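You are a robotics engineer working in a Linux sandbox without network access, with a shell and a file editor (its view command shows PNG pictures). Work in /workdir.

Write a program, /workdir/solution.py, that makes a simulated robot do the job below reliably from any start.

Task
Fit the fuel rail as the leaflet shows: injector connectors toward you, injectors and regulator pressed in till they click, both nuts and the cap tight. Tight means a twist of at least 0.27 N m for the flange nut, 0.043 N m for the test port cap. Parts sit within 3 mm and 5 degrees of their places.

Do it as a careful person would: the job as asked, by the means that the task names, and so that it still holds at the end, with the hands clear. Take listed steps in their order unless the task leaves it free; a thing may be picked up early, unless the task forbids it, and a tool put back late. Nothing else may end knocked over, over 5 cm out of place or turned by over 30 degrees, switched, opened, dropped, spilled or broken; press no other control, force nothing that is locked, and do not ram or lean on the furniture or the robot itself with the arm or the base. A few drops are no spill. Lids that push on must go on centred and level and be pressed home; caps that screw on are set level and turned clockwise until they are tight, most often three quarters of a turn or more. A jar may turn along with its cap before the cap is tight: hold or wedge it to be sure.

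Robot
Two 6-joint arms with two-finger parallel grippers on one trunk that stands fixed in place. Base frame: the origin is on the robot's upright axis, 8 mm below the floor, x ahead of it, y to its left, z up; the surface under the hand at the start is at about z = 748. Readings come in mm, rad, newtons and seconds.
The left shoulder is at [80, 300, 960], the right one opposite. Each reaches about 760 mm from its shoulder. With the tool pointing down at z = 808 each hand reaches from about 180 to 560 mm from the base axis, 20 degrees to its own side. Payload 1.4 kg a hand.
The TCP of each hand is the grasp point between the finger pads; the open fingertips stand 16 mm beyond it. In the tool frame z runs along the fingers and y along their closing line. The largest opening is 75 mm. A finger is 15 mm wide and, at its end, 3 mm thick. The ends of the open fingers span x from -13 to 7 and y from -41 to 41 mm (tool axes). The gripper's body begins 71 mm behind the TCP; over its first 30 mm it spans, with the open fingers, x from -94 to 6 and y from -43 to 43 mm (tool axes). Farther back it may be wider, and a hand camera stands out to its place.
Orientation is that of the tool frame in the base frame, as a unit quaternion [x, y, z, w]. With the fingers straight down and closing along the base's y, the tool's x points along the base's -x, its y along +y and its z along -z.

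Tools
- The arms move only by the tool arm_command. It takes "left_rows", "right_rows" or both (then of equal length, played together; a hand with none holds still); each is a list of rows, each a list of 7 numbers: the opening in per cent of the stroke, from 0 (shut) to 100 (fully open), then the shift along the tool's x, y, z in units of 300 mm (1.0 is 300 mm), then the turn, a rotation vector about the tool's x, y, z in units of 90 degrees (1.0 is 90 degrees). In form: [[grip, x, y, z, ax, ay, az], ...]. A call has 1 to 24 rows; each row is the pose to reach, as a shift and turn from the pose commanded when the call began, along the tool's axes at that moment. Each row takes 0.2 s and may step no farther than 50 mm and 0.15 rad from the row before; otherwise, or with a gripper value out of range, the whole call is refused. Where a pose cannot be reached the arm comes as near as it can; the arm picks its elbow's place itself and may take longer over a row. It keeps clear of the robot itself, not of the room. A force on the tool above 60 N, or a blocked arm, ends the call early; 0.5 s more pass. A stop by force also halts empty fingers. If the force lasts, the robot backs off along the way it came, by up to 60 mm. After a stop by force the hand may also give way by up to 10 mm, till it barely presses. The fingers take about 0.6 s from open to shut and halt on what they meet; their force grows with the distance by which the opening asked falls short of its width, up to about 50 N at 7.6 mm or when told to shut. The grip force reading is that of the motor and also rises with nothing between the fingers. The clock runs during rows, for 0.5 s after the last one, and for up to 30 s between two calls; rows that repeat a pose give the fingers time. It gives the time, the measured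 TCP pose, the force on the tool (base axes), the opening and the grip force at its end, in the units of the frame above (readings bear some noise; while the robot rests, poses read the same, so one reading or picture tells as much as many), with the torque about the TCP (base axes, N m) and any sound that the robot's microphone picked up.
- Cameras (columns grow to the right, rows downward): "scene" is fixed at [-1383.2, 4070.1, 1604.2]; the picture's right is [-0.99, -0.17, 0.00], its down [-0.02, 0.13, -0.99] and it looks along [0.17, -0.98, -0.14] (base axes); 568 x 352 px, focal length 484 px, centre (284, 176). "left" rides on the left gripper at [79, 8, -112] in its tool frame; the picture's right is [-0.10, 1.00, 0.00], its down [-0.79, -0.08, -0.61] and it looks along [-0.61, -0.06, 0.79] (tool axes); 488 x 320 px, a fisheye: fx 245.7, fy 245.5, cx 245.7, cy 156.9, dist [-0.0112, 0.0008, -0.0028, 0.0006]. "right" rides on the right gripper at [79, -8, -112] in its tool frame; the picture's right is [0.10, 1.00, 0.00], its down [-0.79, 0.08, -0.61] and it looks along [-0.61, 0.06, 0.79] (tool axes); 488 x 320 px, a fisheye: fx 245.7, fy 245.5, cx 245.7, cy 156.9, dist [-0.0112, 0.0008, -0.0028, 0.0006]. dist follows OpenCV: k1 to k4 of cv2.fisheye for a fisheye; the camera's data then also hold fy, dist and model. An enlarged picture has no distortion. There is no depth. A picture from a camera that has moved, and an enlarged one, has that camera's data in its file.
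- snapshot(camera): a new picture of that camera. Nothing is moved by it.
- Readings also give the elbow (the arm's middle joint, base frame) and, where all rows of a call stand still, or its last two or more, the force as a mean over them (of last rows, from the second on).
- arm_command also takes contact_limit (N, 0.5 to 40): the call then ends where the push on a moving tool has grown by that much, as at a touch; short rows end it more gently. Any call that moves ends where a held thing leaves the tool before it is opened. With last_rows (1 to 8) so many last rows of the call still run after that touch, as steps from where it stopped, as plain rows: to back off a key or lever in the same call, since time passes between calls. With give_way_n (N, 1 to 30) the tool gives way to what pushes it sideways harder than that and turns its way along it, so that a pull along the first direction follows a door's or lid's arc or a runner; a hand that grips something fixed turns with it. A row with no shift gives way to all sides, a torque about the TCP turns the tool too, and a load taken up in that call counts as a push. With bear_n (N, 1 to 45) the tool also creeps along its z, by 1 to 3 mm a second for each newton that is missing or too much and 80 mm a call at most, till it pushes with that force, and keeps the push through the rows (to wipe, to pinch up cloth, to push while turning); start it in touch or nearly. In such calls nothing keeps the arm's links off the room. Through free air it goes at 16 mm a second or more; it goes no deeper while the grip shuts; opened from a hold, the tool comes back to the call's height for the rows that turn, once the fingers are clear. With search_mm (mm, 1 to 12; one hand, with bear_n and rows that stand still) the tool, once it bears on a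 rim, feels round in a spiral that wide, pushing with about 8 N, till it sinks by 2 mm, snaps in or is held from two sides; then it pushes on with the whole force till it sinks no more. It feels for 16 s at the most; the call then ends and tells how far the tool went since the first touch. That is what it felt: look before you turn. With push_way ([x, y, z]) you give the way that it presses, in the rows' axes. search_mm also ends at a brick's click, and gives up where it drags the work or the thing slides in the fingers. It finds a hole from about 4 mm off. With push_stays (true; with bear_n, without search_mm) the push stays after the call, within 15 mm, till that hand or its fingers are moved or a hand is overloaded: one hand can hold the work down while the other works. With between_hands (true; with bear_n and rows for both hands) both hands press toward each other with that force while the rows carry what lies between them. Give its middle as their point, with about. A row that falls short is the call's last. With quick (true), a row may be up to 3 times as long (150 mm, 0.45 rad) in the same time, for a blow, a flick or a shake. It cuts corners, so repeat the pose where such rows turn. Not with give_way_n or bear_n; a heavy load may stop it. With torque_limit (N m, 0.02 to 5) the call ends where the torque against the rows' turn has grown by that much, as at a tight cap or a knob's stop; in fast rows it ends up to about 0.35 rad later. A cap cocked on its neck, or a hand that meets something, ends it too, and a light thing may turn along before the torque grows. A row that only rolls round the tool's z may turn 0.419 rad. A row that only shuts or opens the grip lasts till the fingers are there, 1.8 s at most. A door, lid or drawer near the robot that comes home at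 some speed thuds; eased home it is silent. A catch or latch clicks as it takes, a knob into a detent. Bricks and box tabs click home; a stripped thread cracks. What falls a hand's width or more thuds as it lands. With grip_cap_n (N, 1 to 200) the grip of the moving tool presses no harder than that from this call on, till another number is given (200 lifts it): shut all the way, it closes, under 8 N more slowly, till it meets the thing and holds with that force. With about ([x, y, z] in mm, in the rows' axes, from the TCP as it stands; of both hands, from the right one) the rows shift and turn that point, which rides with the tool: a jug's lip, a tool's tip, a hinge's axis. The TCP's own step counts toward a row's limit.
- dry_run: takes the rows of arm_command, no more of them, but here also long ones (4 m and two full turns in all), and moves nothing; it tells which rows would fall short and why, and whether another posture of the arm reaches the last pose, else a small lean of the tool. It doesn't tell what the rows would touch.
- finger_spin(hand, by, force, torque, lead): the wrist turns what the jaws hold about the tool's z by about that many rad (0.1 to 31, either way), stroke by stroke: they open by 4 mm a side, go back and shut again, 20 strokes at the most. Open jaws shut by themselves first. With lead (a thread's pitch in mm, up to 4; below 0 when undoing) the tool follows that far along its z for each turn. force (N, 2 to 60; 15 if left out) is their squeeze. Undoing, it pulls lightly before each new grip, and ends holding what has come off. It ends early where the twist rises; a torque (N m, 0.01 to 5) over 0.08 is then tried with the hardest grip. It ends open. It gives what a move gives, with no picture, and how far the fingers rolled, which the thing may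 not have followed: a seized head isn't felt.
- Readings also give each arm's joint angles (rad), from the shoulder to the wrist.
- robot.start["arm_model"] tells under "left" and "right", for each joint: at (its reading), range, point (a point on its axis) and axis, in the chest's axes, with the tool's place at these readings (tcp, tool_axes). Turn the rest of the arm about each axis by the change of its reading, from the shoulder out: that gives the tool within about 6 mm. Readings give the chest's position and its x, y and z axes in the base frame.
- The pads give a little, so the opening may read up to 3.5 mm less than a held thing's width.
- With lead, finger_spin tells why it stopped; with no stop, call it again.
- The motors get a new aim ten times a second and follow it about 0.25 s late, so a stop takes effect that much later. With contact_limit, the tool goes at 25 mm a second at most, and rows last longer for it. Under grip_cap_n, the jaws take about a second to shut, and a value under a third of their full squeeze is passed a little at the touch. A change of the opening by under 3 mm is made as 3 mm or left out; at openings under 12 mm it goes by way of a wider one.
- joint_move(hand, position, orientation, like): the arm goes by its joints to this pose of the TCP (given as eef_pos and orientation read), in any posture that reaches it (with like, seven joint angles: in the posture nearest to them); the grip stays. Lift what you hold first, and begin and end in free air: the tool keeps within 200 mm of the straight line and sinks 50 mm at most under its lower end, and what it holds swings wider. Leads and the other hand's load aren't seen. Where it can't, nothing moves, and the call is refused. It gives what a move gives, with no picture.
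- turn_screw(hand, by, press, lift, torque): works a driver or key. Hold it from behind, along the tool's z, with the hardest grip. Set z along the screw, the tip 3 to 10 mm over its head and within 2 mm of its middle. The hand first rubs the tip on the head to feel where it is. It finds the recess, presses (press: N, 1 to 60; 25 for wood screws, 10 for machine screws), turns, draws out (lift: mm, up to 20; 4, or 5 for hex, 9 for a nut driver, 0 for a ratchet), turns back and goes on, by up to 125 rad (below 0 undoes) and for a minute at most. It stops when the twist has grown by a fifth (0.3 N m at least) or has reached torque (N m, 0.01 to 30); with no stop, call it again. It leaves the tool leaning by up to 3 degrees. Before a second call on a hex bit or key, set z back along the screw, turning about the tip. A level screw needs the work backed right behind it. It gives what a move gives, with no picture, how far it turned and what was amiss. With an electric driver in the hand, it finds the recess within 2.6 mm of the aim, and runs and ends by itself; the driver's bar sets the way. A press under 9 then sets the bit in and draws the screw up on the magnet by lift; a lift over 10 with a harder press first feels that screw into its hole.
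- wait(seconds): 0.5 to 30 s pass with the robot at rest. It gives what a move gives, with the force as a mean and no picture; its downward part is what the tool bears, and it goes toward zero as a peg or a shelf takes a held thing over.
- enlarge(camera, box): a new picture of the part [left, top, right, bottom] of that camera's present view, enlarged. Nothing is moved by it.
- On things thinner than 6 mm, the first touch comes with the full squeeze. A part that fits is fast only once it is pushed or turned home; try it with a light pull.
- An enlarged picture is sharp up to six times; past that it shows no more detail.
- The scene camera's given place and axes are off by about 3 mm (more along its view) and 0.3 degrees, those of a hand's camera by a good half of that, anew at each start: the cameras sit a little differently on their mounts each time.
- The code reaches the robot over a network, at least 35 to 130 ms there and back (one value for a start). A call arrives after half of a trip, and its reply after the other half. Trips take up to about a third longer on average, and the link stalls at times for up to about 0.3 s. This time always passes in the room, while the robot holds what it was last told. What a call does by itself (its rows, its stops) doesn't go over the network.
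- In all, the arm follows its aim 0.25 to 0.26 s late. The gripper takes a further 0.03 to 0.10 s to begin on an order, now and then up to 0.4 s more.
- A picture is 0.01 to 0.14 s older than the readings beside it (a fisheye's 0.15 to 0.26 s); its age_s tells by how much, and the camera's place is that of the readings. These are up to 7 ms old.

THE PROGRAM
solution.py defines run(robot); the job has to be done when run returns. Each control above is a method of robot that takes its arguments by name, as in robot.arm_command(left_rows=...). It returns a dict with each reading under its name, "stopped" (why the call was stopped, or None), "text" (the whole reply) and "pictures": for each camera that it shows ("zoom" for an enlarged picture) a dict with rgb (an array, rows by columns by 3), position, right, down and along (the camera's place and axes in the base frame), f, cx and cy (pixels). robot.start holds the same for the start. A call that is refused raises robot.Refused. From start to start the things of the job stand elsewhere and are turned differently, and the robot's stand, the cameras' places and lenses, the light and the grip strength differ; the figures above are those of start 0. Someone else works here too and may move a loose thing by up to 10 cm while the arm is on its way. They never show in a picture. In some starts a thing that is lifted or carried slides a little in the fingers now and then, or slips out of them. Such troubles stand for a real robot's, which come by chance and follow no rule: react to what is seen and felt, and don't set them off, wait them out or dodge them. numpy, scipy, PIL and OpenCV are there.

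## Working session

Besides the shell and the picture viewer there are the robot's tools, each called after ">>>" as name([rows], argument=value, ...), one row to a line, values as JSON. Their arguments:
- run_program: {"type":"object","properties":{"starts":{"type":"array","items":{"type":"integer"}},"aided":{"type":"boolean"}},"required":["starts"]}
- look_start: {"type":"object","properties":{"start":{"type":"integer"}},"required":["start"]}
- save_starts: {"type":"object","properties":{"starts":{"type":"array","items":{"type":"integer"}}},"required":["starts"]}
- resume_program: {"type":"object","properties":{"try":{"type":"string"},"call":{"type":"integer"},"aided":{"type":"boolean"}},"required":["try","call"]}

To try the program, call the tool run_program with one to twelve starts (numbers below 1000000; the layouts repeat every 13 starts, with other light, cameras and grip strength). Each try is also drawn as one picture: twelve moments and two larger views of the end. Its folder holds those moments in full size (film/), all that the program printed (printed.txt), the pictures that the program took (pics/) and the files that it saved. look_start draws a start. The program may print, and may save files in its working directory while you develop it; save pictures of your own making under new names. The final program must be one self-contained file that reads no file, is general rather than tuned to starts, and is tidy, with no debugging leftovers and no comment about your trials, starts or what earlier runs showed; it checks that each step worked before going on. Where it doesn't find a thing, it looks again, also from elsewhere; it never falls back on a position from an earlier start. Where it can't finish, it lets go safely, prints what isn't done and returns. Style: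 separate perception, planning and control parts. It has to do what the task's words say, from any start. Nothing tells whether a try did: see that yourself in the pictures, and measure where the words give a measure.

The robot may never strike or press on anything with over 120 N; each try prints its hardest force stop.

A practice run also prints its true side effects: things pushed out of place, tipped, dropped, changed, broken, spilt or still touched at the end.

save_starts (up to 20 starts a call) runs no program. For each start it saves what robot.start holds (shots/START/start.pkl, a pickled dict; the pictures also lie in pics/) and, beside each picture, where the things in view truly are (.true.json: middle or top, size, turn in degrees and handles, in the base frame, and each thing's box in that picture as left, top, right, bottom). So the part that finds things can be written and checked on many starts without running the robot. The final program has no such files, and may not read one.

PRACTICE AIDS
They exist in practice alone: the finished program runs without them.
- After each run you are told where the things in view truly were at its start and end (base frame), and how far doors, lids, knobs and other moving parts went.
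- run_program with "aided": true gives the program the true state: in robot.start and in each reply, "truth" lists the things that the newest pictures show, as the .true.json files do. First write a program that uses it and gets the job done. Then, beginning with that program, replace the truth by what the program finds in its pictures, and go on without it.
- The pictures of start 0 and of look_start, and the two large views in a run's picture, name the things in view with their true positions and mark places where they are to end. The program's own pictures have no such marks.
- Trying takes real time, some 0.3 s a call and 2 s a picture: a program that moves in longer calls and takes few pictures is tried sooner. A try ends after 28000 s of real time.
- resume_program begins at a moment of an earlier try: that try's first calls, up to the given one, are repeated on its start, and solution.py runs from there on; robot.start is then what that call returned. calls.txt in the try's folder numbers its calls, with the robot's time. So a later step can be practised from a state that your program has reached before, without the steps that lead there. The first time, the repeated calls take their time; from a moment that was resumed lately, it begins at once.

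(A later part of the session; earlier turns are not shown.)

```bash
cd /workdir && cat dev/sim.py; cat dev/x6.py; cat dev/wrap.py; cat dev/sb.sh
```

```text
"""planning-level dry run: sim.py N... (worlds) or RUN:CALL ; K=kinds, V=1 verbose"""
exec(open('/workdir/dev/vt.py').read())
exec(open('/workdir/dev/fake.py').read())
V=os.environ.get('V'); OUT=[]
def dbg(*a):
    if V: print(*a)
    if a[0] in('SETBACK','  no view') and (t:='!'+' '.join(map(str,a[1:]))) not in OUT: OUT.append(t)
    if a[0]=='FETCH': OUT.append('F:%s%s'%(a[1][:3],a[2].astype(int)))
    if a[0]=='  snatch' and not OUT[-1:]==['sn']: OUT.append('%s/%d'%(a[2],a[3])); OUT.append('sn')
    if a[0]==' shove': OUT.append('sh%s>%s:%s'%(a[1][:2].astype(int),a[2][:2].astype(int),a[3]))
    if a[0]==' crank' and a[2]<100: OUT.append('span%d'%a[2])
    if a[0]==' plan' and 4<float(a[2])<99: OUT.append(a[2]+':'+a[3].split(' ')[0])
def note(*a,**k): pass
def truly(*a): return None
def measure(thing,*a,**k): return Fit(thing,None,1.,100)
_g=Handler.grasp
def grasp(s,part,hop):
    s.arms[hop.side].robot.floor=hop.width-1.5; return _g(s,part,hop)
Handler.grasp=grasp
_r=Fake.reply
def reply(s):
    for k in s.width: s.width[k]=max(s.width[k],s.floor) if s.width[k]<1 else s.width[k]
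    return dict(_r(s),text='snap snap snap snap')
Fake.reply=reply; Fake.floor=0
_rv=Observer.review
def review(s,arm,part,host,doubt):
    _rv(s,arm,part,host,doubt)
    if part.kind in THREADED: part.frame=shifted(part.frame,-Z*min(3,part.place[2]-s.world.manifold.point(SEATS[part.kind])[0,2]))
Observer.review=review
_t=Fastener.tighten
Fastener.tighten=lambda s,a,c,p,i:_t(s,a,c,p,-1)
Station.seek=lambda *a:None
Observer.find_anew=lambda s,p,*a:s.view_part(p)
def likeness(*a): return 1
Station.inspect=lambda s,kind,spot:None
def study(n):
    S=Run(n.split(':')[0]).state(int(n.split(':')[1])) if ':' in n else loads(open(f'/workdir/dev/w{n}.pkl','rb').read())
    S.__class__=Job; S.__dict__.setdefault('fitted',[]); S.clicked=set(); W=S.world; t=time.time()
    for a in S.arms.values():
        a.__dict__.pop('preload',0); a.load=None; a.model.local=ORIGIN; a.reading=a.q=S.parking(a); a.column=None; a._lose_command(); a.PLAY=np.zeros(6); a.width=a.asked=75.
    F=Fake(S.arms)
    if ':' not in n:
        for p in W.of_kind('injector','regulator'): p.frame=W.rested(p).frame
    upgrade(S)
    if 'lay' in os.environ.get('K','lay'): S.lay_out()
    for kind in SEATS:
        if kind in os.environ.get('K',kind): S.fit_all(kind)
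        if OUT: print(n,kind,' '.join(OUT)); OUT.clear()
        for a in S.arms.values():
            if a.load: a.load=None; a.reading=a.q=S.parking(a); a.column=None; a._lose_command(); F.cmd[a.side]=a.command
        seats=S.free_seats(kind); W.things=[p for p in W.things if p.kind!=kind or p in S.fitted]
        for seat in seats: p=make(kind,seat.frame,W.scale); W.things.append(p); S.fitted.append(p)
    print(n,'%.0fs'%(time.time()-t),F.calls,'calls')
for n in sys.argv[1:]:
    if ':' in n or os.path.exists(f'/workdir/dev/w{n}.pkl'): study(n)

def experiment(robot, S):
    def mark(label):
        a = min(S.arms.values(), key=lambda a: bool(a.load)); a.grip(a.asked); checkpoint(S, label)
    if S is None:
        S = Job(robot); S.look_round(); mark('surveyed')
    else: upgrade(S)
    if not S.fitted: S.lay_out(); mark('laid')
    for kind in KINDS:
        if not S.free_seats(kind): continue
        ok = S.fit_all(kind); mark(kind)
        if not ok: break
    S.wind_up(); print('UNDONE', S.undone())
    if S.fitted:
        a = S.view(S.world.manifold.point(LANDMARKS) + 90 * Z, (340, 420)); a.look(S.world.manifold.point(LANDMARKS) + 60 * Z, 30); S.park(a)
KINDS = list(SEATS)


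# ---- development wrapper ----
import pickle, io, time, traceback, base64, zlib
np.set_printoptions(precision=2, suppress=True, linewidth=170)
U6 = np.array([1, 1, 1, 57.3, 57.3, 57.3])
_print = print
LOG, NOTES, CALLS = [], [], [0]
def dbg(*a):
    with open('dbg.txt', 'a') as f: _print(f'[{CALLS[0]}]', *a, file=f)
def print(*a):
    dbg(*a); _print(*a)
def _slim(r):
    o = {k: v for k, v in r.items() if k not in ('pictures',)}
    if r.get('pictures'): o['pictures'] = {k: {a: b for a, b in v.items() if a != 'rgb'} for k, v in r['pictures'].items()}
    return o
TRUE_NAMES={'seal':'injector seal','rail':'fuel rail','spacer':'rail spacer','injector':'green injector','nut':'flange nut','regulator':'pressure regulator','cap':'test port cap','driver':'nut driver'}
def truly(robot, kind, near, world=None):
    T = [t for t in robot.truth or [] if t['name'] == TRUE_NAMES[kind]]
    if not T: return None
    t = min(T, key=lambda t: length(np.subtract(t['centre'], near))); off = ORIGIN; yaw = 0
    if world and robot.manifold:
        M = world.manifold; yaw = heading(axis_of(M.frame, 0)) / DEG
        off = np.r_[robot.manifold['centre'][:2], robot.manifold['foot_top_z'][0]] - M.point((32.55, 0, 0))
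    return '%s true-believed %s yaw %.0f tilt %s' % (kind, np.subtract(t['centre'], near) - off, t['yaw'] - yaw, t['tilt'])
def desc(part,hops):
    o=[]; f=part.frame
    for h in hops:
        a,b=f@h.take_grip,h.berth.frame@h.put_grip; f=h.berth.frame
        ti=lambda T:'%d/%d'%(angle_between(axis_of(T),-Z)/DEG,np.arcsin(abs(T[2,1]))/DEG)
        o.append(f"{h.side[0].upper()}"+(f"w{h.width/part.scale:.0f}@%d,%d"%tuple(carry(h.take_grip,PAD_TIP)[[0,2]]/part.scale) if part.kind in('injector','regulator') else '')+f"({ti(a)}>{ti(b)})"+('' if h is hops[-1] else 'boss' if h.berth.fee<0 else ('up' if f[2,2]>.9 else 'ly')+'%d,%d'%tuple(f[:2,3])))
    return ' '.join(o)
class Recorder:
    def __init__(s, robot):
        s.robot, s.start, s.Refused, s.truth = robot, robot.start, robot.Refused, robot.start.get('truth')
        s.manifold = None
        LOG.append(dict(call=CALLS[0], name='start', reply=_slim(robot.start)))
    def __getattr__(s, name):
        def call(**kw):
            t = time.time()
            r = getattr(s.robot, name)(**kw)
            CALLS[0] += 1
            if r.get('truth'): s.truth = r['truth']; s.manifold = ([t for t in s.truth if 'manifold' in t['name']] + [s.manifold])[0]
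            for v in r.get('pictures', {}).values(): v['call'] = CALLS[0]
            LOG.append(dict(call=CALLS[0], name=name, kw=kw, reply=_slim(r), wall=time.time() - t))
            x = [l for l in r['text'].split('\n') if l and not re.match(r'(t:|left_|right_|chest|left joints|right joints|stops so far)', l)]
            if name not in ('snapshot', 'enlarge') and (x or r.get('stopped')): dbg('TEXT', r.get('stopped'), x)
            return r
        return call
class _P(pickle.Pickler):
    def persistent_id(s, o):
        if isinstance(o, Recorder) or type(o).__name__ == 'Recorder': return 'robot'
        if isinstance(o, type) and globals().get(o.__name__) is o: return 'c:' + o.__name__
        if isinstance(o, Shape):
            for k, v in SHAPES.items():
                if v is o: return 's:' + k
        if isinstance(o, np.ndarray) and o.dtype == np.uint8 and o.size > 20000: return 'z:%d,%d' % o.shape[:2]
class _U(pickle.Unpickler):
    robot = None
    def persistent_load(s, k):
        if k == 'robot': return s.robot
        if k[0] == 'z': return np.zeros((*map(int, k[2:].split(',')), 3), np.uint8)
        return globals()[k[2:]] if k[0] == 'c' else SHAPES[k[2:]]
def dumps(o):
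    b = io.BytesIO(); _P(b).dump(o); return b.getvalue()
def loads(b, robot=None):
    u = _U(io.BytesIO(b)); u.robot = robot; return u.load()
def note(tag, **kw):
    NOTES.append(dumps(dict(tag=tag, call=CALLS[0], **kw)))
def checkpoint(job, label=''):
    open(f'state_{CALLS[0]}.pkl', 'wb').write(dumps(job)); dbg('CHECKPOINT', CALLS[0], label, 'cpu %.0f' % time.process_time())
_pic_init = Picture.__init__
def _pic(s, data, camera, hand):
    _pic_init(s, data, camera, hand); s.call = data.get('call')
Picture.__init__ = _pic
Picture.__getstate__ = lambda s: {k: ({} if k in ('_smooth', '_fields') else v) for k, v in s.__dict__.items() if k != 'unhidden'}
STATES = []
def upgrade(S):
    S.__class__ = Job; W = S.world
    for k, v in dict(clicked=set(), slips=Counter(), setbacks=Counter(), fitted=[]).items(): S.__dict__.setdefault(k, v)
    if not W.of_kind('stand'):
        for d in W.of_kind('driver'):
            W.things.remove(d); t = make('stand', d.frame @ pose(axes=rot(2, np.pi / 2)), d.scale); W.things += [t, *load_of(t)]
    for a in S.arms.values(): a.model.__dict__.setdefault('local', ORIGIN)
    W.stake_out()
_run = run
def run(robot):
    t = time.time()
    def misfit(st):
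        job = loads(zlib.decompress(base64.b64decode(st[1]))); d = 0
        for k, a in job.arms.items():
            if k + '_eef_pos' in robot.start: q = a.q.copy(); a._read(robot.start); d += np.abs(a.q - q).sum()
            if k in robot.start.get('pictures', {}): d += abs(robot.start['pictures'][k]['cx'] - a.lens['cx']) * ('dist' in robot.start['pictures'][k])
        return d
    STATE = min(STATES, key=misfit) if STATES else None
    if STATE: CALLS[0] = STATE[0]
    rec = Recorder(robot)
    try:
        if 'experiment' in globals(): experiment(rec, loads(zlib.decompress(base64.b64decode(STATE[1])), rec) if STATE else None)
        else: _run(rec)
    except Exception:
        dbg('\n'.join(l for l in traceback.format_exc().splitlines() if not set(l) <= set(' ~^'))[-900:]); _print('CRASH', traceback.format_exc().splitlines()[-1][:150])
    dbg('wall %.0f cpu %.0f calls wall %.0f' % (time.time() - t, time.process_time(), sum(e.get('wall', 0) for e in LOG)))
    pickle.dump((LOG, NOTES), open('log.pkl', 'wb'))
# sb.sh RUN : setbacks and checkpoints
for d in runs/$1_*; do echo "== ${d##*start}: $(grep -E "SETBACK|CHECKPOINT|CRASH|Error" $d/dbg.txt | sed -E 's/^\[([0-9]+)\] CHECKPOINT [0-9]+ ([a-z]{3}).*/<\2 \1>/; s/^\[([0-9]+)\] SETBACK (the )?/\1:/; s/ is not / !/; s/there is no way to bring the (.*) to its place/noway \1/; s/in the hand as it was taken/inhand/; s/ arm was stopped: / stop /; s/ the / /g' | cut -c1-42 | tr '\n' ';')"; done
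```

```bash
cd /workdir && grep -n "def lower" -A48 solution.py | head -70; cat src/f_search.py
```

```text
3052:    def lower(arm, berth, height):
3053-        """Goes straight down until the load is at that height over its pose in the berth, or rests."""
3054-        arm.glide(shifted(arm.tool, (place_of(berth.frame) - arm.held.place + height)[2] * Z), pace=4, free=False)
3055-        dbg('  lowered', arm.held.place - place_of(berth.frame), arm.force)  #dev
3056-
3057-    @staticmethod
3058-    def bear_down(arm, point, forces):
3059-        """Pushes down by a point of the tool, harder and harder, until a snap is heard; tells whether it was."""
3060-        heard = 'snap' in arm.text
3061-        for force in np.unique(np.minimum(forces, MOST_SAG / arm.kinematics.sag(arm.q))):
3062-            if not heard:
3063-                arm.push([-force * Z], point)
3064-                heard = 'snap' in arm.text
3065-                dbg('  press %.0f' % force, difference(arm.tool @ pose(point), arm.intended_tool @ pose(point)) * U6, arm.force, arm.width)  #dev
3066-        arm.push([ORIGIN], point)
3067-        return heard or 'snap' in arm.text
3068-
3069-    def press(self, arm, seat, forces):
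3070-        """Pushes the load down to its seat; tells whether it snapped."""
3071-        self.lower(arm, seat, 0)
3072-        return self.bear_down(arm, np.array(PAD_MIDDLE), forces)
3073-
3074-    @staticmethod
3075-    def wiggle(arm):
3076-        """Pushes the load lightly down and toward all sides, so that it finds the middle of its hole."""
3077-        arm.push([*ring_points(2.5, [-1.5, -3], 8), -6 * Z, -6 * Z, ORIGIN], place_of(arm.load.frame))
3078-
3079-    def tamp(self, part, spot, opening, forces, bias=ORIGIN):
3080-        """Presses on a spot of a part with the fingertips, biased square to their closing line; returns the arm."""
3081-        options = [(*press_stance(self.world, arm.model, arm.q, spot, opening, self.world.without(part)), arm)
3082-                   for arm in self.arms.values()]
3083-        cost, tool, tip, arm = min(options, key=lambda option: option[0])
3084-        if not np.isfinite(cost):
3085-            raise Setback(f'no hand can press on the {part.kind}')
3086-        dbg(' tamp', arm.side, cost, tip, arm.kinematics.sag(arm.model.solve(tool)[0]))  #dev
3087-        tool = shifted(tool, bias - dot(bias, axis_of(tool, 1)) * axis_of(tool, 1))
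3088-        self.go_to(arm, shifted(tool, 8 * Z) @ pose(-18 * Z), opening)
3089-        self.register(arm, self.world.manifold, [arm.look(spot[None], 85)], spot, spread(2.5, 0.3))
3090-        self.home_in(arm, shifted(tool, 7 * Z), tip, 2)
3091-        with suppress(Setback):
3092-            self.register(arm, self.world.manifold, [arm.look(spot[None], margin) for margin in (30, 85)], spot, spread(1, 0.25), 4)
3093-        arm.glide(tool, pace=3, free=False)
3094-        self.bear_down(arm, tip, forces)
3095-        arm.glide(shifted(tool, 6 * Z) @ pose(-25 * Z))
3096-        return arm
3097-
3098-    def let_go(self, arm, opening):
3099-        self.park(self.other(arm))
3100-        arm.load.part.frame = arm.held.frame
TABLE_LOW, TABLE_HIGH = np.array([180.0, -790.0]), np.array([940.0, 790.0])


class PlanView:
    """The pictures' edges as seen from straight above, sharp for what lies at one height."""

    STEP, PADDED = 2.0, (900, 500)

    def __init__(self, pictures, z):
        self.places = level_grid(TABLE_LOW, TABLE_HIGH, self.STEP, z)
        self.size = tuple(((TABLE_HIGH - TABLE_LOW) // self.STEP + 1).astype(int)[::-1])
        total, weights = np.zeros(self.size + (4,), np.float32), np.zeros(self.size, np.float32)
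        for picture in pictures:
            pixels, sight = picture.project(self.places), picture.eye - self.places
            weight = picture.shows(pixels) * np.clip(sight[:, 2] * 300 ** 2 / length(sight) ** 3, 0, 1) ** 2
            weight = cv2.erode(weight.reshape(self.size).astype(np.float32), np.ones((3, 3)))
            image = picture.sample(picture.smooth(0.7), pixels).reshape(self.size + (3,))
            total += edge_directions(image) * weight[..., None]
            weights += weight
        self.field = spread_edges(total / (weights[..., None] + 0.02), 1.5)
        self.spectrum = fft.rfft2(self.field, self.PADDED, axes=(0, 1))

    def matches(self, thing, height, yaws, allowed, count):
        """The thing at the places and yaws at which its level edges of that height match best."""
        edges = thing.shape.edges
        edges = edges[(np.abs(edges[:, 2] - height) < 1) & (np.abs(edges[:, 5]) < 0.01) & (edges[:, 8] == 0)]
        best, best_yaw = np.zeros(len(self.places)), np.zeros(len(self.places))
        for yaw in yaws:
            points, run = (part @ rot(2, yaw).T for part in (edges[:, :3] * thing.scale, edges[:, 3:6]))
            template = np.zeros(self.PADDED + (4,), np.float32)
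            column, row = np.rint(-points[:, :2] / self.STEP).astype(int).T
            np.add.at(template, (row, column), edge_pattern(run) / len(edges))
            scores = fft.irfft2(np.einsum('ijk,ijk->ij', self.spectrum, fft.rfft2(template, axes=(0, 1))))
            scores = scores[:self.size[0], :self.size[1]].ravel()
            best_yaw[scores > best] = yaw
            best = np.maximum(best, scores)
        rows = np.argsort(-best)[:40000]
        rows = rows[allowed(self.places[rows])]
        return [thing.at(pose(self.places[i] - height * thing.scale * Z, rot(2, best_yaw[i])))
                for i in rows[summits(self.places[rows], best[rows], 12, count)]]


def in_the_way(thing, eye, target, radius=60.0):
    """Whether the thing comes near enough to the line of sight to hide something at the target."""
    return thing.distance(np.linspace(eye, target, 12), 2 * radius).min() < radius


def best_views(pictures, points, others, count):
    """The pictures that show most of the points, from near and from above."""
    merits = []
    for picture in pictures:
        sight = picture.eye - points.mean(axis=0)
        merits.append(picture.sees(points, others, 3).mean() * (0.3 + unit(sight)[2]) / length(sight))
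    return [pictures[i] for i in np.argsort(merits)[::-1][:count] if merits[i] > 0]


def upright_doubt(shift, yaw_deg):
    """Covariance of the pose of a thing that stands on a known surface."""
    return spread((shift, shift, 0.7), (0.2, 0.2, yaw_deg))


def load_of(block):
    """The small parts at their spots on a block."""
    spots = {'seal block': [('seal', spot) for spot in SEAL_SPOTS],
             'parts block': [('spacer', spot) for spot in SPACER_SPOTS] + [('nut', spot) for spot in NUT_SPOTS]
             + [('cap', CAP_SPOT)], 'stand': [('driver', (STAND_TOP - DRIVER_DEPTH) * Z)]}.get(block.kind, [])
    return [make(kind, pose(block.point(spot), axes_of(block.frame)), block.scale) for kind, spot in spots]


def find_standing(kind, pictures, manifold, others):
    """Searches the table for one of the big things; None if it isn't seen."""
    height, colour, rise, least = {
        'seal block': (SEAL_BLOCK_TOP, None, 0, 0.45), 'parts block': (PARTS_BLOCK_TOP, None, 0, 0.45),
        'rail': (BAR_TOP, 'blue', -6, 0.4), 'stand': (STAND_TOP, 'orange', 75, 0.25), 'leaflet': (0, None, 0, 0.3)}[kind]
    leaflet = kind == 'leaflet'

    def allowed(places):
        local = manifold.local(places)
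        behind = (local[:, 0] > PLATE[1][0] + 30) & (np.abs(local[:, 1]) < 350)
        free = np.all([thing.distance(places) > 5 for thing in others], axis=0)
        if colour:
            tint = tint_share(pictures, places + rise * manifold.scale * Z, others, colour)
            free &= tint >= 0.4 * tint.max()
        return free & (behind | (not leaflet))

    plan = PlanView(pictures, manifold.place[2] + height * manifold.scale)
    starts = plan.matches(make(kind, np.eye(4), 0.93 if leaflet else manifold.scale), height,
                          (np.arange(-45, 46, 2) if leaflet else np.arange(0, 360, 3)) * DEG, allowed, 5)
    if leaflet:
        starts = [make(kind, start.frame, scale) for start in starts for scale in (0.88, 0.93, 0.98)]
    else:
        starts += [start.at(start.frame @ pose(axes=rot(2, np.pi))) for start in starts]
    found = []
    for start in starts:
        views = best_views(pictures, start.point(start.shape.edges[::40, :3]), others, 6)
        if views:
            fit = fit_edges(start, views, upright_doubt(10, 3), others, blurs=(3, 2, 1, 0.8))
            parts = [fit_edges(part, views, upright_doubt(2, 20), blurs=(1.5, 0.8)).match for part in load_of(fit.thing)]
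            found.append((min(1, fit.count / 200) * np.mean([fit.match] * (len(parts) + 1) + parts), fit.thing))
    dbg(kind, np.array([f[0] for f in found]))  #dev
    score, thing = max(found, key=lambda pair: pair[0], default=(0, None))
    return thing if score > least else None


def seen_share(pictures, places, others, evidence):
    """The mean of evidence(picture, pixels, distances) over the pictures that show each place."""
    total, count = np.zeros(len(places)), np.zeros(len(places))
    for picture in pictures:
        distances = length(places - picture.eye)
        rows = np.flatnonzero(picture.shows(picture.project(places)) & (distances < 600))
        rows = rows[picture.sees(places[rows], others, hand=False)]
        weight = np.minimum(330 / distances[rows], 1) ** 2
        total[rows] += weight * evidence(picture, picture.project(places[rows]), distances[rows])
        count[rows] += weight
    return total / (count + 0.7)


def tint_share(pictures, places, others, colour):
    return seen_share(pictures, places, others, lambda picture, pixels, _: picture.sample(
        cv2.GaussianBlur(picture.tint(colour), (0, 0), 3), pixels))


def green_spots(pictures, table, others, count):
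    """Places above the table that look green in all pictures, the clearest first."""
    places = []
    for picture in pictures:
        _, _, sizes, middles = cv2.connectedComponentsWithStats((picture.tint('green') > 0.5).astype(np.uint8))
        rays = picture.rays(middles[1:][sizes[1:, 4] > 5])
        rays = rays[rays[:, 2] < -0.2]
        places += [picture.eye + rays * (table + z - picture.eye[2]) / rays[:, 2:] for z in range(8, 130, 3)]
    places = np.vstack(places + [np.zeros((0, 3))])
    places = places[((places[:, :2] > TABLE_LOW) & (places[:, :2] < TABLE_HIGH)).all(axis=1)]
    places = places[np.all([thing.distance(places) > 3 for thing in others], axis=0)]
    scores = tint_share(pictures, places, others, 'green')
    dbg('green', scores[summits(places, scores, 30, count)])  #dev
    return places[summits(places, scores - 0.2, 30, count)]


def round_spots(pictures, places, radius, colour, others, count):
    """The places at which a ball of that colour shows best in all pictures."""
    angles = np.arange(16) * np.pi / 8
    ring = np.column_stack([np.cos(angles), np.sin(angles)])
    pattern = np.column_stack([np.cos(2 * angles), np.sin(2 * angles)]) / len(ring)

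    def outline(picture, pixels, distances):
        rim = pixels[:, None] + (radius * picture.focal[0] / distances)[:, None, None] * ring
        tint = picture.sample(picture.tint(colour), (rim + pixels[:, None]) / 2).mean(axis=1)
        return tint * np.maximum(dot(picture.sample(picture.edge_field(1.5)[..., :2], rim), pattern), 0).sum(axis=1)

    places = places[np.all([thing.distance(places + 0.6 * radius * Z) > 0.7 * radius for thing in others], axis=0)]
    scores = seen_share(pictures, places, others, outline)
    dbg('round', scores[summits(places, scores, 1.5 * radius, count)])  #dev
    return places[summits(places, scores, 1.5 * radius, count)]


def attitudes(tilts_deg, turns, rolls=1):
    """Rotations that tip a thing by the tilts toward evenly spaced sides, rolled about its own axis."""
    return np.array([rot(2, 2 * np.pi * turn / count) @ rot(1, tilt) @ rot(2, 2 * np.pi * roll / rolls)
                     for tilt in np.array(tilts_deg) * DEG for count in [max(1, round(turns * np.sin(tilt)))]
                     for turn in range(count) for roll in range(rolls)])


def likeness(fit, pictures, others):
    """The match of a fit's edges, lessened where the pictures lack the thing's colour."""
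    if fit.thing.kind not in COLOURS:
        return fit.match
    colour, points = COLOURS[fit.thing.kind]
    points = fit.thing.point(points)
    tints = np.concatenate([picture.sample(picture.tint(colour), picture.project(points))[picture.sees(points, others)]
                            for picture in pictures])
    return fit.match * min(1, (tints.sum() + 1) / (0.7 * len(tints) + 1))


def settle(starts, pictures, others, merit=likeness):
    """The best of the edge fits from several starts, with its merit."""
    per_mm = np.mean([picture.focal[0] / length(starts[0].place - picture.eye) for picture in pictures])
    others = [thing for thing in others if any(in_the_way(thing, picture.eye, starts[0].middle) for picture in pictures)]

    def ranked(things, blurs=(3, 2, 1.5, 1, 0.6, 0.4, 0.3)):
        fits = [fit_edges(thing, pictures, spread_at(spread(4, 12), thing.place - thing.middle), others,
                          np.maximum(per_mm * np.array(blurs), 0.8), slack=2.5) for thing in things]
        return sorted(((fit, merit(fit, pictures, others) * min(1, fit.count / 50)) for fit in fits), key=lambda pair: -pair[1])

    best = ranked([fit.thing for fit, _ in ranked(starts, (3, 2, 1.5))[:4]])[0][0].thing
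    steps = np.random.default_rng(0).normal(size=(6, 6)) * [2, 2, 2, 0.15, 0.15, 0.15]
    return ranked([best] + [best.at(shifted(turned_about(best.frame, best.middle, rotation(step[3:])), step[:3]))
                            for step in steps])[0]


def green_pixels(picture, spot, others):
    """Some of the green pixels round a spot that belong to none of the others."""
    pixels = 4 * np.argwhere(picture.tint('green')[::4, ::4] > 0.7)[:, ::-1]
    pixels = pixels[length(np.cross(picture.rays(pixels), spot - picture.eye)) < 35]
    for thing in others:
        if thing.kind == 'injector':
            pixels = pixels[length(np.cross(picture.rays(pixels), thing.point(INJECTOR_CORE[2]) - picture.eye)) > 22]
    return pixels[::len(pixels) // 40 + 1]


def pose_injector(spot, pictures, scale, others):
    """The injector whose green part is at the spot, from its colours and then its edges."""
    depths = [picture.depth(others) for picture in pictures]
    greens = [green_pixels(picture, spot, others) for picture in pictures]
    floor = others[0].place[2]

    def colours(frames):
        spine = placed(frames, ring_points(0, range(3, 78, 6), 1) * scale)
        gaps = np.minimum(others[0].distance(spine.reshape(-1, 3), 5).reshape(len(frames), -1), spine[..., 2] - floor)
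        total = np.minimum(gaps - 2, 0).sum(axis=-1) / 20
        for picture, green in zip(pictures, greens):
            pixels = picture.project(placed(frames, INJECTOR_CORE * scale))
            misses = length(pixels[:, None] - green[:, None]).min(axis=-1) * length(spot - picture.eye) / picture.focal[0]
            total -= np.clip((misses / scale - 12) / 5, 0, 1).sum(axis=-1) / (len(green) + 1) / len(pictures)
        for colour, points, weight in (('green', INJECTOR_GREEN, 0.6), ('red', INJECTOR_RED, 0.3),
                                       ('dark', INJECTOR_DARK, 0.3)):
            points = placed(frames, points * scale)
            for picture, depth in zip(pictures, depths):
                pixels = picture.project(points)
                hidden = ~picture.inside(pixels) | (picture.sample(depth, pixels / 4) < length(points - picture.eye) - 2)
                hidden |= (colour != 'green') & (picture.sample(picture.tint('green'), pixels) > 0.5)
                tint = np.where(hidden, 0.4, picture.sample(picture.tint(colour), pixels))
                total += weight * tint.mean(axis=-1) / len(pictures)
        return total

    def unlike(frames, scores, apart, count):
        marks = (axes_of(frames) @ [[0, -0.7], [0, 0], [1, 0]]).reshape(-1, 6)
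        return frames[summits(marks, scores + 9, apart, count)]

    middle = pose(-INJECTOR_GREEN.mean(axis=0) * scale)
    frames = pose(spot, attitudes(np.arange(0, 181, 15), 24, 12))
    frames = unlike(frames, colours(frames @ middle), 0.5, 70)
    random = np.random.default_rng(0)
    for size in (1.5, 1.2, 1, 0.8, 0.6, 0.4, 0.3):
        steps = random.normal(size=(40 * len(frames), 6)) * size * [2.5, 2.5, 2.5, 0.1, 0.1, 0.1]
        steps[:len(frames)] = 0
        trials = nudged(np.tile(frames, (40, 1, 1)), steps)
        scores = colours(trials @ middle).reshape(40, -1)
        frames = trials.reshape(40, -1, 4, 4)[scores.argmax(axis=0), np.arange(len(frames))]
    starts = [make('injector', frame @ middle, scale) for frame in unlike(frames, scores.max(axis=0), 0.4, 12)]
    return settle(starts, pictures, others, lambda fit, *_: (2 * fit.match + colours(fit.thing.frame[None])[0]) / 3)


def pose_round(kind, spot, pictures, scale, others):
    """The turned part whose middle is near the spot, however it lies."""
    ticks = np.arange(-6, 7, 3.0)
    shifts = np.stack(np.meshgrid(ticks, ticks, ticks), axis=-1).reshape(-1, 3)
    tilts = {'regulator': (0, 55, 75, 90, 105, 125, 180), 'seal': (0, 90), 'spacer': (0, 90)}.get(kind, (0, 90, 180))
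    starts = []
    for axes in attitudes(tilts, 20):
        guess = make(kind, pose(spot, axes) @ pose(-SHAPES[kind].middle * scale), scale)
        scores = sweep(guess, pictures, guess.place + shifts, 2, tile=1e4, samples=40)
        starts.append((scores.max(), guess.at(shifted(guess.frame, shifts[scores.argmax()]))))
    starts.sort(key=lambda start: -start[0])
    return settle([start for _, start in starts[:6]], pictures, others)


def pose_part(kind, spot, pictures, scale, others):
    """The best fit of a part of that kind near the spot, with its merit."""
    if kind == 'injector':
        return pose_injector(spot, pictures, scale, others)
    return pose_round(kind, spot, pictures, scale, others)


def measure(thing, pictures, focus, doubt, others, restarts=0, trust=0.1):
    """Fits a thing to close pictures, also from some restarts at random poses.

    doubt is the covariance of its pose at the point focus; trust is what the pictures count
    against it, given that the errors of neighbouring edges go together.
    """
    per_mm = np.mean([picture.focal[0] / length(focus - picture.eye) for picture in pictures])
    others = [other for other in others if any(in_the_way(other, picture.eye, focus, 110) for picture in pictures)]
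    span = 2.5 * np.sqrt(np.diag(doubt)[:3].max())
    doubt = spread_at(doubt, thing.place - focus)
    blurs = np.maximum(per_mm * np.array([2.0, 1.4, 1.0, 0.7, 0.45, 0.3, 0.2, 0.15]), 1)
    yaws = np.array((0, 20, -20) if thing.kind == 'nut' and doubt[5, 5] > (10 * DEG) ** 2 else (0,)) * DEG
    steps = np.random.default_rng(0).multivariate_normal(np.zeros(6), doubt, restarts // 2)
    starts = []
    for frame in [*(thing.frame @ pose(axes=rot(2, yaws))), *(nudged(thing.frame, step) for step in (*steps, *-steps))]:
        slid = [thing.at(frame)]
        for picture in (pictures[0], pictures[-1])[:len(pictures)]:
            slid += slide_onto_edges(slid[len(slid) > 1], picture, span, others, keep=1 if restarts else 3)
        starts += slid[-1:] if restarts else slid
    slack = [0.001 if length(picture.eye - pictures[0].eye) < 5 else 0.15 for picture in pictures]
    fits = [fit_edges(start, pictures, doubt * np.sqrt(trust), others, blurs[0 if restarts else 2:6], thing.frame, slack)
            for start in starts]
    fits = [fit_edges(fit.thing, pictures, doubt * trust, others, blurs[5:], thing.frame, slack) for fit in fits]
    strays = [difference(fit.thing.frame, thing.frame) for fit in fits]
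    merits = [fit.match * min(1, fit.count / 40) - 0.008 * stray @ np.linalg.solve(doubt, stray)
              for fit, stray in zip(fits, strays)]
    return fits[int(np.argmax(merits))]
```

```bash
cd /workdir && cat src/g_planning.py; cat dev/fake.py; cat dev/ed.py
```

```text
# =============================================================================
# Planning
# =============================================================================

JOINT_REACH = np.array([450.0, 450.0, 350.0, 240.0, 170.0, 90.0])    # mm of travel that a rad stands for
JOINT_MARGIN = 0.06
TRUNK_EDGE = np.array([160.0, 882.0])    # x and z of the front edge of the plate that the arms stand on


class World:
    """What is known to be on the table."""

    def __init__(self):
        self.things, self.manifold, self.table_sides = [], None, None

    @property
    def table(self):
        return self.manifold.place[2]

    @property
    def scale(self):
        return self.manifold.scale

    def of_kind(self, *kinds):
        return [thing for thing in self.things if thing.kind in kinds]

    def without(self, *left_out):
        return [self.manifold] + [thing for thing in self.things if not any(thing is other for other in left_out)]

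    def solids(self, *left_out):
        return [thing for thing in self.without(*left_out) if thing.kind != 'unknown']

    def stake_out(self):
        """Takes all that lies between the things for table."""
        feet = [thing.point(rectangle(-0.45 * thing.shape.size, 0.45 * thing.shape.size, 0) + thing.shape.middle)
                for thing in self.solids()]
        self.table_sides = ConvexHull(np.vstack(feet)[:, :2]).equations

    def over_table(self, points):
        return (points[..., :2] @ self.table_sides[:, :2].T + self.table_sides[:, 2]).max(axis=-1) < 0

    def with_fitted(self, kinds):
        """This world with all seats of these kinds filled as well."""
        world = copy(self)
        world.things = self.things + [make(kind, pose(self.manifold.point(seat), axes_of(self.manifold.frame)), self.scale)
                                      for kind in kinds for seat in SEATS[kind]]
        return world

    def ground(self, points):
        """The points dropped onto the table, the manifold or a block."""
        eye = np.array([500.0, 0.0, 1e5])
        rays = unit(np.column_stack([points[:, :2], np.full(len(points), self.table)]) - eye)
        hits = [thing.first_hit(eye, rays) for thing in [self.manifold] + self.of_kind('seal block', 'parts block')]
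        return np.column_stack([points[:, :2], np.maximum(eye[2] + np.min(hits, axis=0) * rays[:, 2], self.table)])

    def rested(self, thing):
        """The thing raised or lowered a little, so that it rests on what is under it, unless it stands in a hole."""
        if thing.kind in ('injector', 'regulator', 'driver') and axis_of(thing.frame)[2] > 0.94:
            return thing
        points = thing.point(thing.shape.edges[thing.shape.edges[:, 8] == 0, :3])
        heights = points[:, 2] - self.ground(points)[:, 2]
        lowest = heights[heights > -9].min(initial=10)
        return thing.at(shifted(thing.frame, -lowest * (lowest < 10) * Z))

    def has_space_for(self, thing):
        """Whether a thing can be where it seems to be, and isn't deep in another one."""
        holes = [block.point(INJECTOR_HOLES) for block in self.of_kind('seal block')]
        holes += [block.point([REGULATOR_HOLE]) for block in self.of_kind('parts block')]
        holes += [stand.place for stand in self.of_kind('stand')] + [self.manifold.point(seats) for seats in SEATS.values()]
        housed = length((np.vstack(holes) - thing.place)[:, :2]).min() < 6
        parts = self.of_kind(thing.kind) if housed else self.of_kind(*SEATS)
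        return (self.clearance(thing.balls(), parts if housed else self.solids()) > -9
                and all(part.distance(thing.middle[None])[0] > 3 for part in parts))

    def clearance(self, balls, things, horizon=25.0):
        """The least gap between each set of balls (..., n, 4) and the table, the trunk or the things."""
        flat = balls.reshape(-1, 4)
        gaps = np.minimum(flat[:, 2] - self.table, length(np.maximum(flat[:, ::2] - TRUNK_EDGE, 0)))
        reach = horizon + flat[:, 3].max(initial=0)
        for thing in things:
            offset = flat[:, :3] - thing.middle
            rows = np.flatnonzero(np.einsum('ij,ij->i', offset, offset) < (length(thing.size) / 2 + reach) ** 2)
            if len(rows):
                gaps[rows] = np.minimum(gaps[rows], thing.distance(flat[rows, :3], reach))
        return np.minimum((gaps - flat[:, 3]).reshape(balls.shape[:-1]).min(axis=-1), horizon)


def arm_balls(model, q, tool_balls):
    """The bulk of the forearm and wrist, and of balls that ride with the tool."""
    joints = model.kinematics.chain(q + model.offsets)[1] + model.shift
    elbow, knuckle, centre = (joints[..., k, None, :] for k in (2, 3, 4))
    links = np.concatenate([elbow + np.linspace(0.4, 1, 4)[:, None] * (knuckle - elbow), centre], axis=-2)
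    links = np.concatenate([links, np.full(links.shape[:-1] + (1,), 48.0)], axis=-1)
    return np.concatenate([links, placed(model.tool(q), tool_balls)], axis=-2)


def arm_as_thing(model, q, tool_balls, margin):
    """One arm as an obstacle to the other."""
    shoulder, elbow = model.kinematics.chain(q)[1][1:3]
    shape = Shape()
    for *centre, radius in np.vstack([np.linspace([*shoulder, 55], [*elbow, 55], 4), arm_balls(model, q, tool_balls)]):
        shape.rod(centre, Z, radius + margin, -radius - margin, radius + margin)
        shape.lathe(centre, Z, [(0, -radius, ''), (radius, -radius / 2, ''), (radius, radius / 2, ''), (0, radius, '')])
    return Thing('arm', shape, np.eye(4))


def travel_length(a, b):
    return length((b - a) * JOINT_REACH)


class Router:
    """Finds free ways for one arm with the balls that ride with its tool."""

    def __init__(self, world, model, things, tool_balls):
        self.world, self.model, self.things, self.tool_balls = world, model, things, tool_balls

    def gaps(self, q):
        gaps = self.world.clearance(arm_balls(self.model, q, self.tool_balls), self.things)
        return np.where(place_of(self.model.tool(q))[..., 0] > 190, gaps, -1.0)

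    @staticmethod
    def _free(a, b, ends):
        """The wanted gap shrinks toward the ends of the way to the gaps that these have."""
        q = np.linspace(a, b, int(travel_length(a, b) / 9) + 2)
        spans = np.array([travel_length(end, q) for end, _, _ in ends])
        wanted = np.minimum(np.min([gap - 1 + 0.12 * span for (_, gap, _), span in zip(ends, spans)], axis=0), 16)
        for stride in (5, 1):
            for (_, _, router), span in zip(ends, spans):
                rows = np.flatnonzero(span <= 3 * spans.min(axis=0))[::stride]
                if len(rows) and (router.gaps(q[rows]) < wanted[rows]).any():
                    return False
        return True

    def route(self, start, goal, arriving):
        """Joint readings to pass from start to goal; None if no way is found.

        arriving is the router for the opening that the fingers take halfway.
        """
        ends = [(q, float(router.gaps(q)), router) for q, router in ((start, self), (goal, arriving))]
        if self._free(start, goal, ends):
            return [goal]
        exits = [self._exits(q, ends) for q in (start, goal)]
        ways = [[a, b] for a in exits[0] for b in exits[1]]
        ways += [[a, self._raised((a + b) / 2, lift), b] for a, b in ways[:12] for lift in (60, 130)]
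        ways += [[a, self._hub((a + b) / 2), b] for a in exits[0] for b in exits[1]]
        ways = [way for way in ways if all(q is not None for q in way)]
        ways.sort(key=lambda way: sum(map(travel_length, [start] + way, way + [goal])))
        for way in ways[:250]:
            if all(self._free(a, b, ends) for a, b in zip(way, way[1:])):
                return way + [goal]
        return self._grown([[[end, q] for q in options] for end, options in zip((start, goal), exits)], ends)

    def _grown(self, trees, ends):
        """A way found by growing the free ways from both ends toward random postures until they meet."""
        random, limits = np.random.default_rng(0), self.model.kinematics.LIMITS + [0.1, -0.1]
        for turn in range(500):
            near, far = trees[turn % 2], trees[1 - turn % 2]
            aim = np.clip(random.normal(near[random.integers(len(near))][-1], 0.4), *limits.T)
            way = min(near, key=lambda way: travel_length(way[-1], aim))
            q = way[-1] + (aim - way[-1]) * min(1, random.uniform(20, 160) / travel_length(way[-1], aim))
            solved, margin = self.model.solve(self.model.tool(q))
            if margin > 0.03 and np.allclose(solved, q, atol=1e-3) and self._free(way[-1], q, ends):
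                near.append(way + [q])
                for other in sorted(far, key=lambda way: travel_length(way[-1], q))[:2]:
                    if self._free(q, other[-1], ends):
                        return self._shortened((near[-1] + other[::-1])[::1 - 2 * (turn % 2)], ends)
        return None

    def _shortened(self, way, ends):
        """The way after its first posture, without needless detours."""
        step = next((k for k in range(len(way) - 1, 1, -1) if self._free(way[0], way[k], ends)), 1)
        return [way[step]] + (self._shortened(way[step:], ends) if step < len(way) - 1 else [])

    def _exits(self, q, ends):
        """The posture itself, and postures in freer air to which it has a straight way."""
        tool = self.model.tool(q)
        inward = unit((self.model.kinematics.base - place_of(tool)) * [1, 1, 0])
        ways = [Z, -axis_of(tool), unit(Z + inward), unit(Z - axis_of(tool)), inward]
        options, margin = self.model.solve(shifted(tool, np.array([d * way for d in (35, 80, 150) for way in ways])))
        return [q] + [option for option in options[margin > 0.03] if self._free(q, option, ends)]

    def _raised(self, q, lift):
        raised, margin = self.model.solve(shifted(self.model.tool(q), lift * Z))
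        return raised if margin > 0.03 else None

    @staticmethod
    def _hub(q):
        """A drawn-in, high posture facing the same way."""
        return np.array([q[0], 0.1, -0.15, 1.05, q[4] / 2, q[5]])


def camera_poses(target, distances, aims, asides):
    """Camera poses all round a target that put it at the given angles above and beside the picture's middle."""
    grid = np.meshgrid(np.arange(0, 360, 22.5) * DEG, np.array([25, 38, 50, 62, 74, 86]) * DEG, distances,
                       np.arange(0, 360, 22.5) * DEG, aims, asides, indexing='ij')
    azimuth, elevation, distance, roll, aim, aside = (values.ravel() for values in grid)
    axes = rot(2, azimuth) @ rot(1, np.pi / 2 + elevation) @ rot(2, roll)
    return pose(target - distance[:, None] * axes[..., 2], axes @ rot(1, aside) @ rot(0, -aim))


def plan_view(router, start, points, distances, earlier=(), steepness=0.0, loaded=False):
    """Joint readings from which the camera sees most of the points, unlike the earlier camera poses.

    A loaded hand looks past its load.  Returns the readings with their merit, or None.
    """
    model, target = router.model, points.mean(axis=0)
    cameras = camera_poses(target, distances, *(((0.28,), (-0.45, 0.45)) if loaded else ((0.2, 0.36), (0.0,))))
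    q, margin = model.solve(cameras @ inverse(model.mount))
    rows = np.flatnonzero((margin > 2 * JOINT_MARGIN) & (np.abs(q[:, 0]) < 1.3))
    if not len(rows):
        return None
    cameras, q = cameras[rows], q[rows]
    eyes, members = np.unique(np.round(place_of(cameras)), axis=0, return_inverse=True)
    seen = np.ones((len(eyes), len(points)), bool)
    for eye, row in zip(eyes, seen):
        for thing in router.things:
            if length(np.cross(thing.middle - eye, unit(target - eye))) < length(thing.size) / 2 + 60:
                row &= thing.first_hit(eye, unit(points - eye)) > length(points - eye) - 1
    local = (points - place_of(cameras)[:, None]) @ axes_of(cameras)
    sideways, upward = np.arctan2(local[..., 0], local[..., 2]), -np.arctan2(local[..., 1], local[..., 2])
    framed = (np.abs(sideways) < 0.85) & (upward < 0.6) & ((upward > 0.05) | (np.abs(sideways) < 0.2) & (upward > -0.2))
    shown = (seen[members.ravel()] & framed).mean(axis=1)
    sight = unit(target - place_of(cameras))
    merit = 2 * shown - travel_length(start, q) / 2500 - length(target - place_of(cameras)) / 900
    merit = merit - steepness * sight[:, 2]
    if len(earlier):
        earlier = np.array(earlier)
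        parallax = angle_between(sight[:, None], target - place_of(earlier)).min(axis=1)
        twist = angle_between(axis_of(cameras, 0)[:, None], axis_of(earlier, 0)).min(axis=1)
        merit = merit + 1.5 * np.minimum(parallax, 0.7) + 0.3 * np.minimum(twist, 0.7)
    order = np.argsort(-merit)
    order = order[shown[order] > 0.25]
    for chunk in np.array_split(order, len(order) // 60 + 1):
        free = chunk[router.gaps(q[chunk]) > 18] if len(chunk) else chunk
        if len(free):
            return q[free[0]], merit[free[0]]
    return None
class Fake:
    """kinematic stand-in: perfect tracking, black pictures"""
    Refused=RuntimeError
    def __init__(s,arms):
        s.cmd={k:a.command for k,a in arms.items()}; s.width={k:a.width for k,a in arms.items()}; s.lens={k:a.lens for k,a in arms.items()}; s.rows=0; s.calls=0
        for a in arms.values(): a.robot=s; a.DEAD_BAND=np.zeros(6)
    def reply(s):
        r=dict(stopped=None,text='')
        for k,T in s.cmd.items():
            kin=Kinematics(k); q=kin.solve(T)[0]; sg=kin.sign
            r.update({k+'_eef_pos':place_of(T),k+'_orientation':Rotation.from_matrix(axes_of(T)).as_quat(),k+'_width':s.width[k],k+'_force':np.zeros(3),k+'_wrist_torque':np.zeros(3),k+'_joint angles':[-sg*q[0],q[1],0,q[2]+np.pi/2,q[3],sg*q[4]+np.pi/2,-sg*q[5]]})
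        return r
    def arm_command(s,**kw):
        for k in s.cmd:
            if k+'_rows' in kw:
                r=np.array(kw[k+'_rows']); P=s.cmd[k]@pose(r[:,1:4]*300,rotation(r[:,4:]*np.pi/2)); d=difference(P,np.concatenate([[s.cmd[k]],P[:-1]]))
                assert length(d[:,:3]).max()<50 and length(d[:,3:]).max()<.15,d
                s.cmd[k]=P[-1]; s.width[k]=r[-1,0]*.75; s.rows+=len(r); s.calls+=1
        return s.reply()
    def snapshot(s,camera): return dict(pictures={camera:s.lens[camera]})
    def enlarge(s,camera,box): return dict(pictures={'zoom':s.lens[camera]})
import re
def sub(f,a,b,n=1):
    f='/workdir/'+(f if '/' in f else f'src/{f}.py'); s=open(f).read(); assert a in s,(f,a); open(f,'w').write(s.replace(a,b,n))
def between(f,a,b,new):
    f='/workdir/'+(f if '/' in f else f'src/{f}.py'); s=open(f).read(); i=s.index(a); j=s.index(b,i+1) if b else len(s); open(f,'w').write(s[:i]+new+s[j:])
```

```bash
cd /workdir && for s in 66 67 68 71; do awk '/plan rail/{f=1} f&&/lowered|press|RESULT/{print} /CHECKPOINT.*rail/{f=0}' runs/055_start$s/dbg.txt | cut -c1-150; echo; done; for s in 66 67 68 71 73; do awk '/plan spacer/{f=1} f&&/lowered|RESULT/{print} /CHECKPOINT.*spacer/{f=0}' runs/055_start$s/dbg.txt | cut -c1-150; done
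```

```text
[615]   lowered [1.59 0.33 0.76] [-0.2  0.4  0.6]
[616]   press 14 [ 0.02  0.76 -1.37  0.17  0.27 -0.04] [-3.7 -2.2 13.4] 20.3
[617]   press 20 [-0.2   0.79 -2.05  0.22  0.19 -0.04] [ 0.5 -0.5 21.7] 20.3
[618]   press 27 [-1.11  0.84 -3.48  0.26  0.38 -0.01] [-2.1 -1.5 24.8] 20.3
[619]   press 35 [-2.89  0.94 -6.69  0.27  1.09  0.01] [-1.8 -1.5 25.2] 20.3
[625] RESULT 1.2 mm 0.3 deg rail true-believed [0.96 1.09 0.32] yaw -92 tilt 0

[713]   lowered [ 0.74  0.18 -0.47] [7.  3.  4.3]
[714]   press 14 [-0.18 -1.2  -3.95 -0.5   0.27 -0.11] [-0.2 -0.4 15.8] 18.5
[715]   press 20 [-0.51 -1.29 -5.69 -0.59  0.49 -0.13] [-6.7 -4.6 19.1] 18.5
[716]   press 27 [-2.12 -2.61 -8.85 -0.78  0.61 -0.19] [-2.  -1.8 26.7] 18.5
[717]   press 35 [ -3.26  -3.29 -14.75  -1.24   1.39  -0.18] [-5.5 -6.1 28.1] 18.5
[723] RESULT 1.3 mm 0.1 deg rail true-believed [ 3.22 -0.46 -0.27] yaw -95 tilt 0

[690]   lowered [ 0.86 -0.25  1.29] [-0.7 -0.8 -0.4]
[691]   press 14 [-0.79 -0.88 -2.97 -0.35  0.39 -0.  ] [-5.8 -2.8 10.3] 19.8
[692]   press 20 [-1.1  -1.48 -3.96 -0.5   0.42 -0.03] [ 1.4  0.6 19.6] 19.8
[693]   press 27 [-2.01 -2.36 -5.9  -0.79  0.71 -0.  ] [ 0.1  0.7 23. ] 19.8
[694]   press 35 [-3.34 -2.95 -9.88 -1.08  1.37 -0.06] [-4.5 -3.7 26.2] 19.8
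[700] RESULT 1.1 mm 0.4 deg rail true-believed [ 3.44 -1.88  1.11] yaw -89 tilt 0

[734]   lowered [-0.06 -0.63 -0.6 ] [-1.2 -0.6  1.1]
[735]   press 14 [-0.44 -1.86 -3.89 -0.59  0.09 -0.03] [-1.9 -1.  15.3] 18.6
[736]   press 20 [-0.52 -2.17 -5.18 -0.72  0.21 -0.05] [-0.4 -0.2 22.2] 18.6
[737]   press 27 [-1.91 -2.82 -8.25 -0.95  0.68  0.02] [-5.4 -2.8 24.8] 18.6
[738]   press 35 [ -3.16  -3.86 -14.26  -1.3    1.14  -0.09] [-1.5 -0.9 28.9] 18.6
[744] RESULT 1.4 mm 0.2 deg rail true-believed [ 5.82 -2.43  0.92] yaw -94 tilt 0

[562]   lowered [1.25 0.14 1.79] [ 0.5 -0.7  1.8]
[567] RESULT 0.8 mm 0.7 deg spacer true-believed [-0.98  0.13 -0.67] yaw -33 tilt 0
[587]   lowered [-0.16 -0.07  1.73] [-0.7  0.7  2.2]
[592] RESULT 1.1 mm 0.1 deg spacer true-believed [ 0.77  0.24 -0.67] yaw -123 tilt 0
[656]   lowered [-0.72 -0.57  0.78] [-4.6 -5.2  0.8]
[660] RESULT 0.2 mm 0.5 deg spacer true-believed [ 2.74 -0.83 -1.02] yaw -80 tilt 0
[679]   lowered [-0.53 -0.6   2.69] [-0.2 -0.3  2.1]
[684] RESULT 0.7 mm 0.4 deg spacer true-believed [ 3.41 -0.86 -1.02] yaw -104 tilt 0
[637]   lowered [0.46 0.6  2.13] [-6.9 -5.2 -0.1]
[641] RESULT 0.7 mm 0.4 deg spacer true-believed [ 3.12 -2.83  0.51] yaw -163 tilt 0
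[662]   lowered [ 0.1  -0.19  1.27] [-3.2 -2.1  1.3]
[667] RESULT 0.7 mm 0.5 deg spacer true-believed [ 3.7  -2.7   0.51] yaw 120 tilt 0
[678]   lowered [-0.71 -0.91  2.96] [ 0.4 -0.5  2.5]
[682] RESULT 0.4 mm 0.4 deg spacer true-believed [ 5.07 -2.81 -0.64] yaw -109 tilt 0
[706]   lowered [-0.95  0.22  0.01] [5.5 1.4 4.9]
[710] RESULT 1.0 mm 0.4 deg spacer true-believed [ 5.57 -3.14 -0.64] yaw -109 tilt 0
[696]   lowered [-0.63 -0.76  2.97] [-0.3 -0.1  2.6]
[700] RESULT 1.1 mm 0.5 deg spacer true-believed [ 0.57  0.07 -0.58] yaw -122 tilt 0
[720]   lowered [ 0.73 -0.51  2.56] [ 1.3 -0.6  0.4]
[725] RESULT 1.2 mm 0.3 deg spacer true-believed [ 1.82  0.45 -0.58] yaw -8 tilt 0
```

```bash
cd /workdir && grep -n "COLOURS" src/* ; grep -n "^COLOURS" -B8 -A8 src/c_things.py; grep -n "def sag" -A8 src/a_geometry.py; grep -n "def summits" -A14 src/*.py; grep -n "def tint" -A22 src/d_vision.py
```

```text
src/c_things.py:147:COLOURS = {'seal': ('dark', ring_points(9.5, (5, 9), 8)), 'cap': ('dark', ring_points(4.5, (4, 9, 14), 5)),
src/f_search.py:165:    if fit.thing.kind not in COLOURS:
src/f_search.py:167:    colour, points = COLOURS[fit.thing.kind]
src/j_survey.py:187:        colour = COLOURS[kind][0] if kind in COLOURS else 'dark'
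139-    return np.array([(radius * np.cos(k), radius * np.sin(k), z) for z in heights
140-                     for k in np.arange(count) * 2 * np.pi / count])
141-
142-
143-INJECTOR_GREEN = np.vstack([ring_points(8.5, (39, 46, 53), 6),
144-                            [(x, y, z) for x in (-16, -25) for y in (-6, 6) for z in (43, 52)]])
145-INJECTOR_DARK, INJECTOR_RED = ring_points(8.5, (24, 31), 5), ring_points(6.5, (72.5,), 6)
146-INJECTOR_CORE = np.array([(0, 0, 42), (0, 0, 52), (-12, 0, 48), (-22, 0, 48)], float)
147:COLOURS = {'seal': ('dark', ring_points(9.5, (5, 9), 8)), 'cap': ('dark', ring_points(4.5, (4, 9, 14), 5)),
148-           'nut': ('brass', ring_points(6, (2, 7), 6)), 'regulator': ('brass', ring_points(12, (22, 31, 40), 6)),
149-           'driver': ('orange', ring_points(8, (80, 100, 120), 4))}
150-
151-
152-def rail_shape():
153-    shape = Shape()
154-
155-    def section(y, inset=0.0):
210:    def sag(self, q):
211-        """By how many mm the tool gives way to each newton from below."""
212-        return self.jacobian(q)[..., 2, :] ** 2 @ (1 / self.STIFFNESS)
213-
214-    def solve(self, tool):
215-        """Joint angles for tool poses, and how far they keep from the limits (< 0: no reach)."""
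216-        centre = place_of(tool) - axes_of(tool) @ self.TOOL - self.base
217-        yaw = heading(centre)
218-        local = rot(2, -yaw) @ axes_of(tool) @ self.TOOL_AXES.T
src/d_vision.py:276:def summits(places, scores, apart, count):
src/d_vision.py-277-    """Indices of the best places that lie some way apart."""
src/d_vision.py-278-    chosen, scores = [], scores.copy()
src/d_vision.py-279-    while len(chosen) < count and scores.max(initial=0) > 0:
src/d_vision.py-280-        chosen.append(int(scores.argmax()))
src/d_vision.py-281-        scores[length(places - places[chosen[-1]]) < apart] = 0
src/d_vision.py-282-    return chosen
src/d_vision.py-283-
src/d_vision.py-284-
src/d_vision.py-285-def level_grid(low, high, step, z):
src/d_vision.py-286-    x, y = np.meshgrid(*[np.arange(a, b + 1e-6, step) for a, b in zip(low, high)])
src/d_vision.py-287-    return np.column_stack([x.ravel(), y.ravel(), np.full(x.size, float(z))])
91:    def tint(self, colour):
92-        """From 0 to 1, how clearly each pixel has the colour."""
93-        if colour not in self._fields:
94-            r, g, b = np.moveaxis(cv2.GaussianBlur(self.rgb.astype(np.float32), (0, 0), 0.7), -1, 0)
95-            excess = {'green': (g - np.maximum(r, 0.9 * b)) / (g + 15) - 0.14,
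96-                      'red': (r - 1.5 * np.maximum(g, b)) / (r + 15) - 0.15,
97-                      'dark': 0.3 * (0.8 - np.maximum(r, g) / np.percentile(r, 70)),
98-                      'brass': (np.minimum(r, 1.25 * g) - 1.3 * b) / (r + 15),
99-                      'orange': (r - g - b) / (r + 15) - 0.06,
100-                      'blue': (b - np.maximum(g, 1.4 * r)) / (b + 15) - 0.14}[colour]
101-            self._fields[colour] = np.clip(excess / 0.14, 0, 1)
102-        return self._fields[colour]
103-
104-    def depth(self, others=()):
105-        """How far the hand or the nearest of the others is, at every fourth pixel; 0 at the rim of the lens."""
106-        pixels = np.stack(np.meshgrid(*[np.arange(1.5, size, 4) for size in self.size]), axis=-1)
107-        rays = self.rays(pixels.reshape(-1, 2))
108-        depth = np.min([thing.first_hit(self.eye, rays) for thing in (self.hand, *others)], axis=0)
109-        return (np.minimum(depth, 5000).reshape(pixels.shape[:2]) * self.inside(pixels, 0)).astype(np.float32)
110-
111-    @cached_property
112-    def unhidden(self):
113-        """1 for pixels that show neither the hand nor the rim of the lens, else 0."""
```

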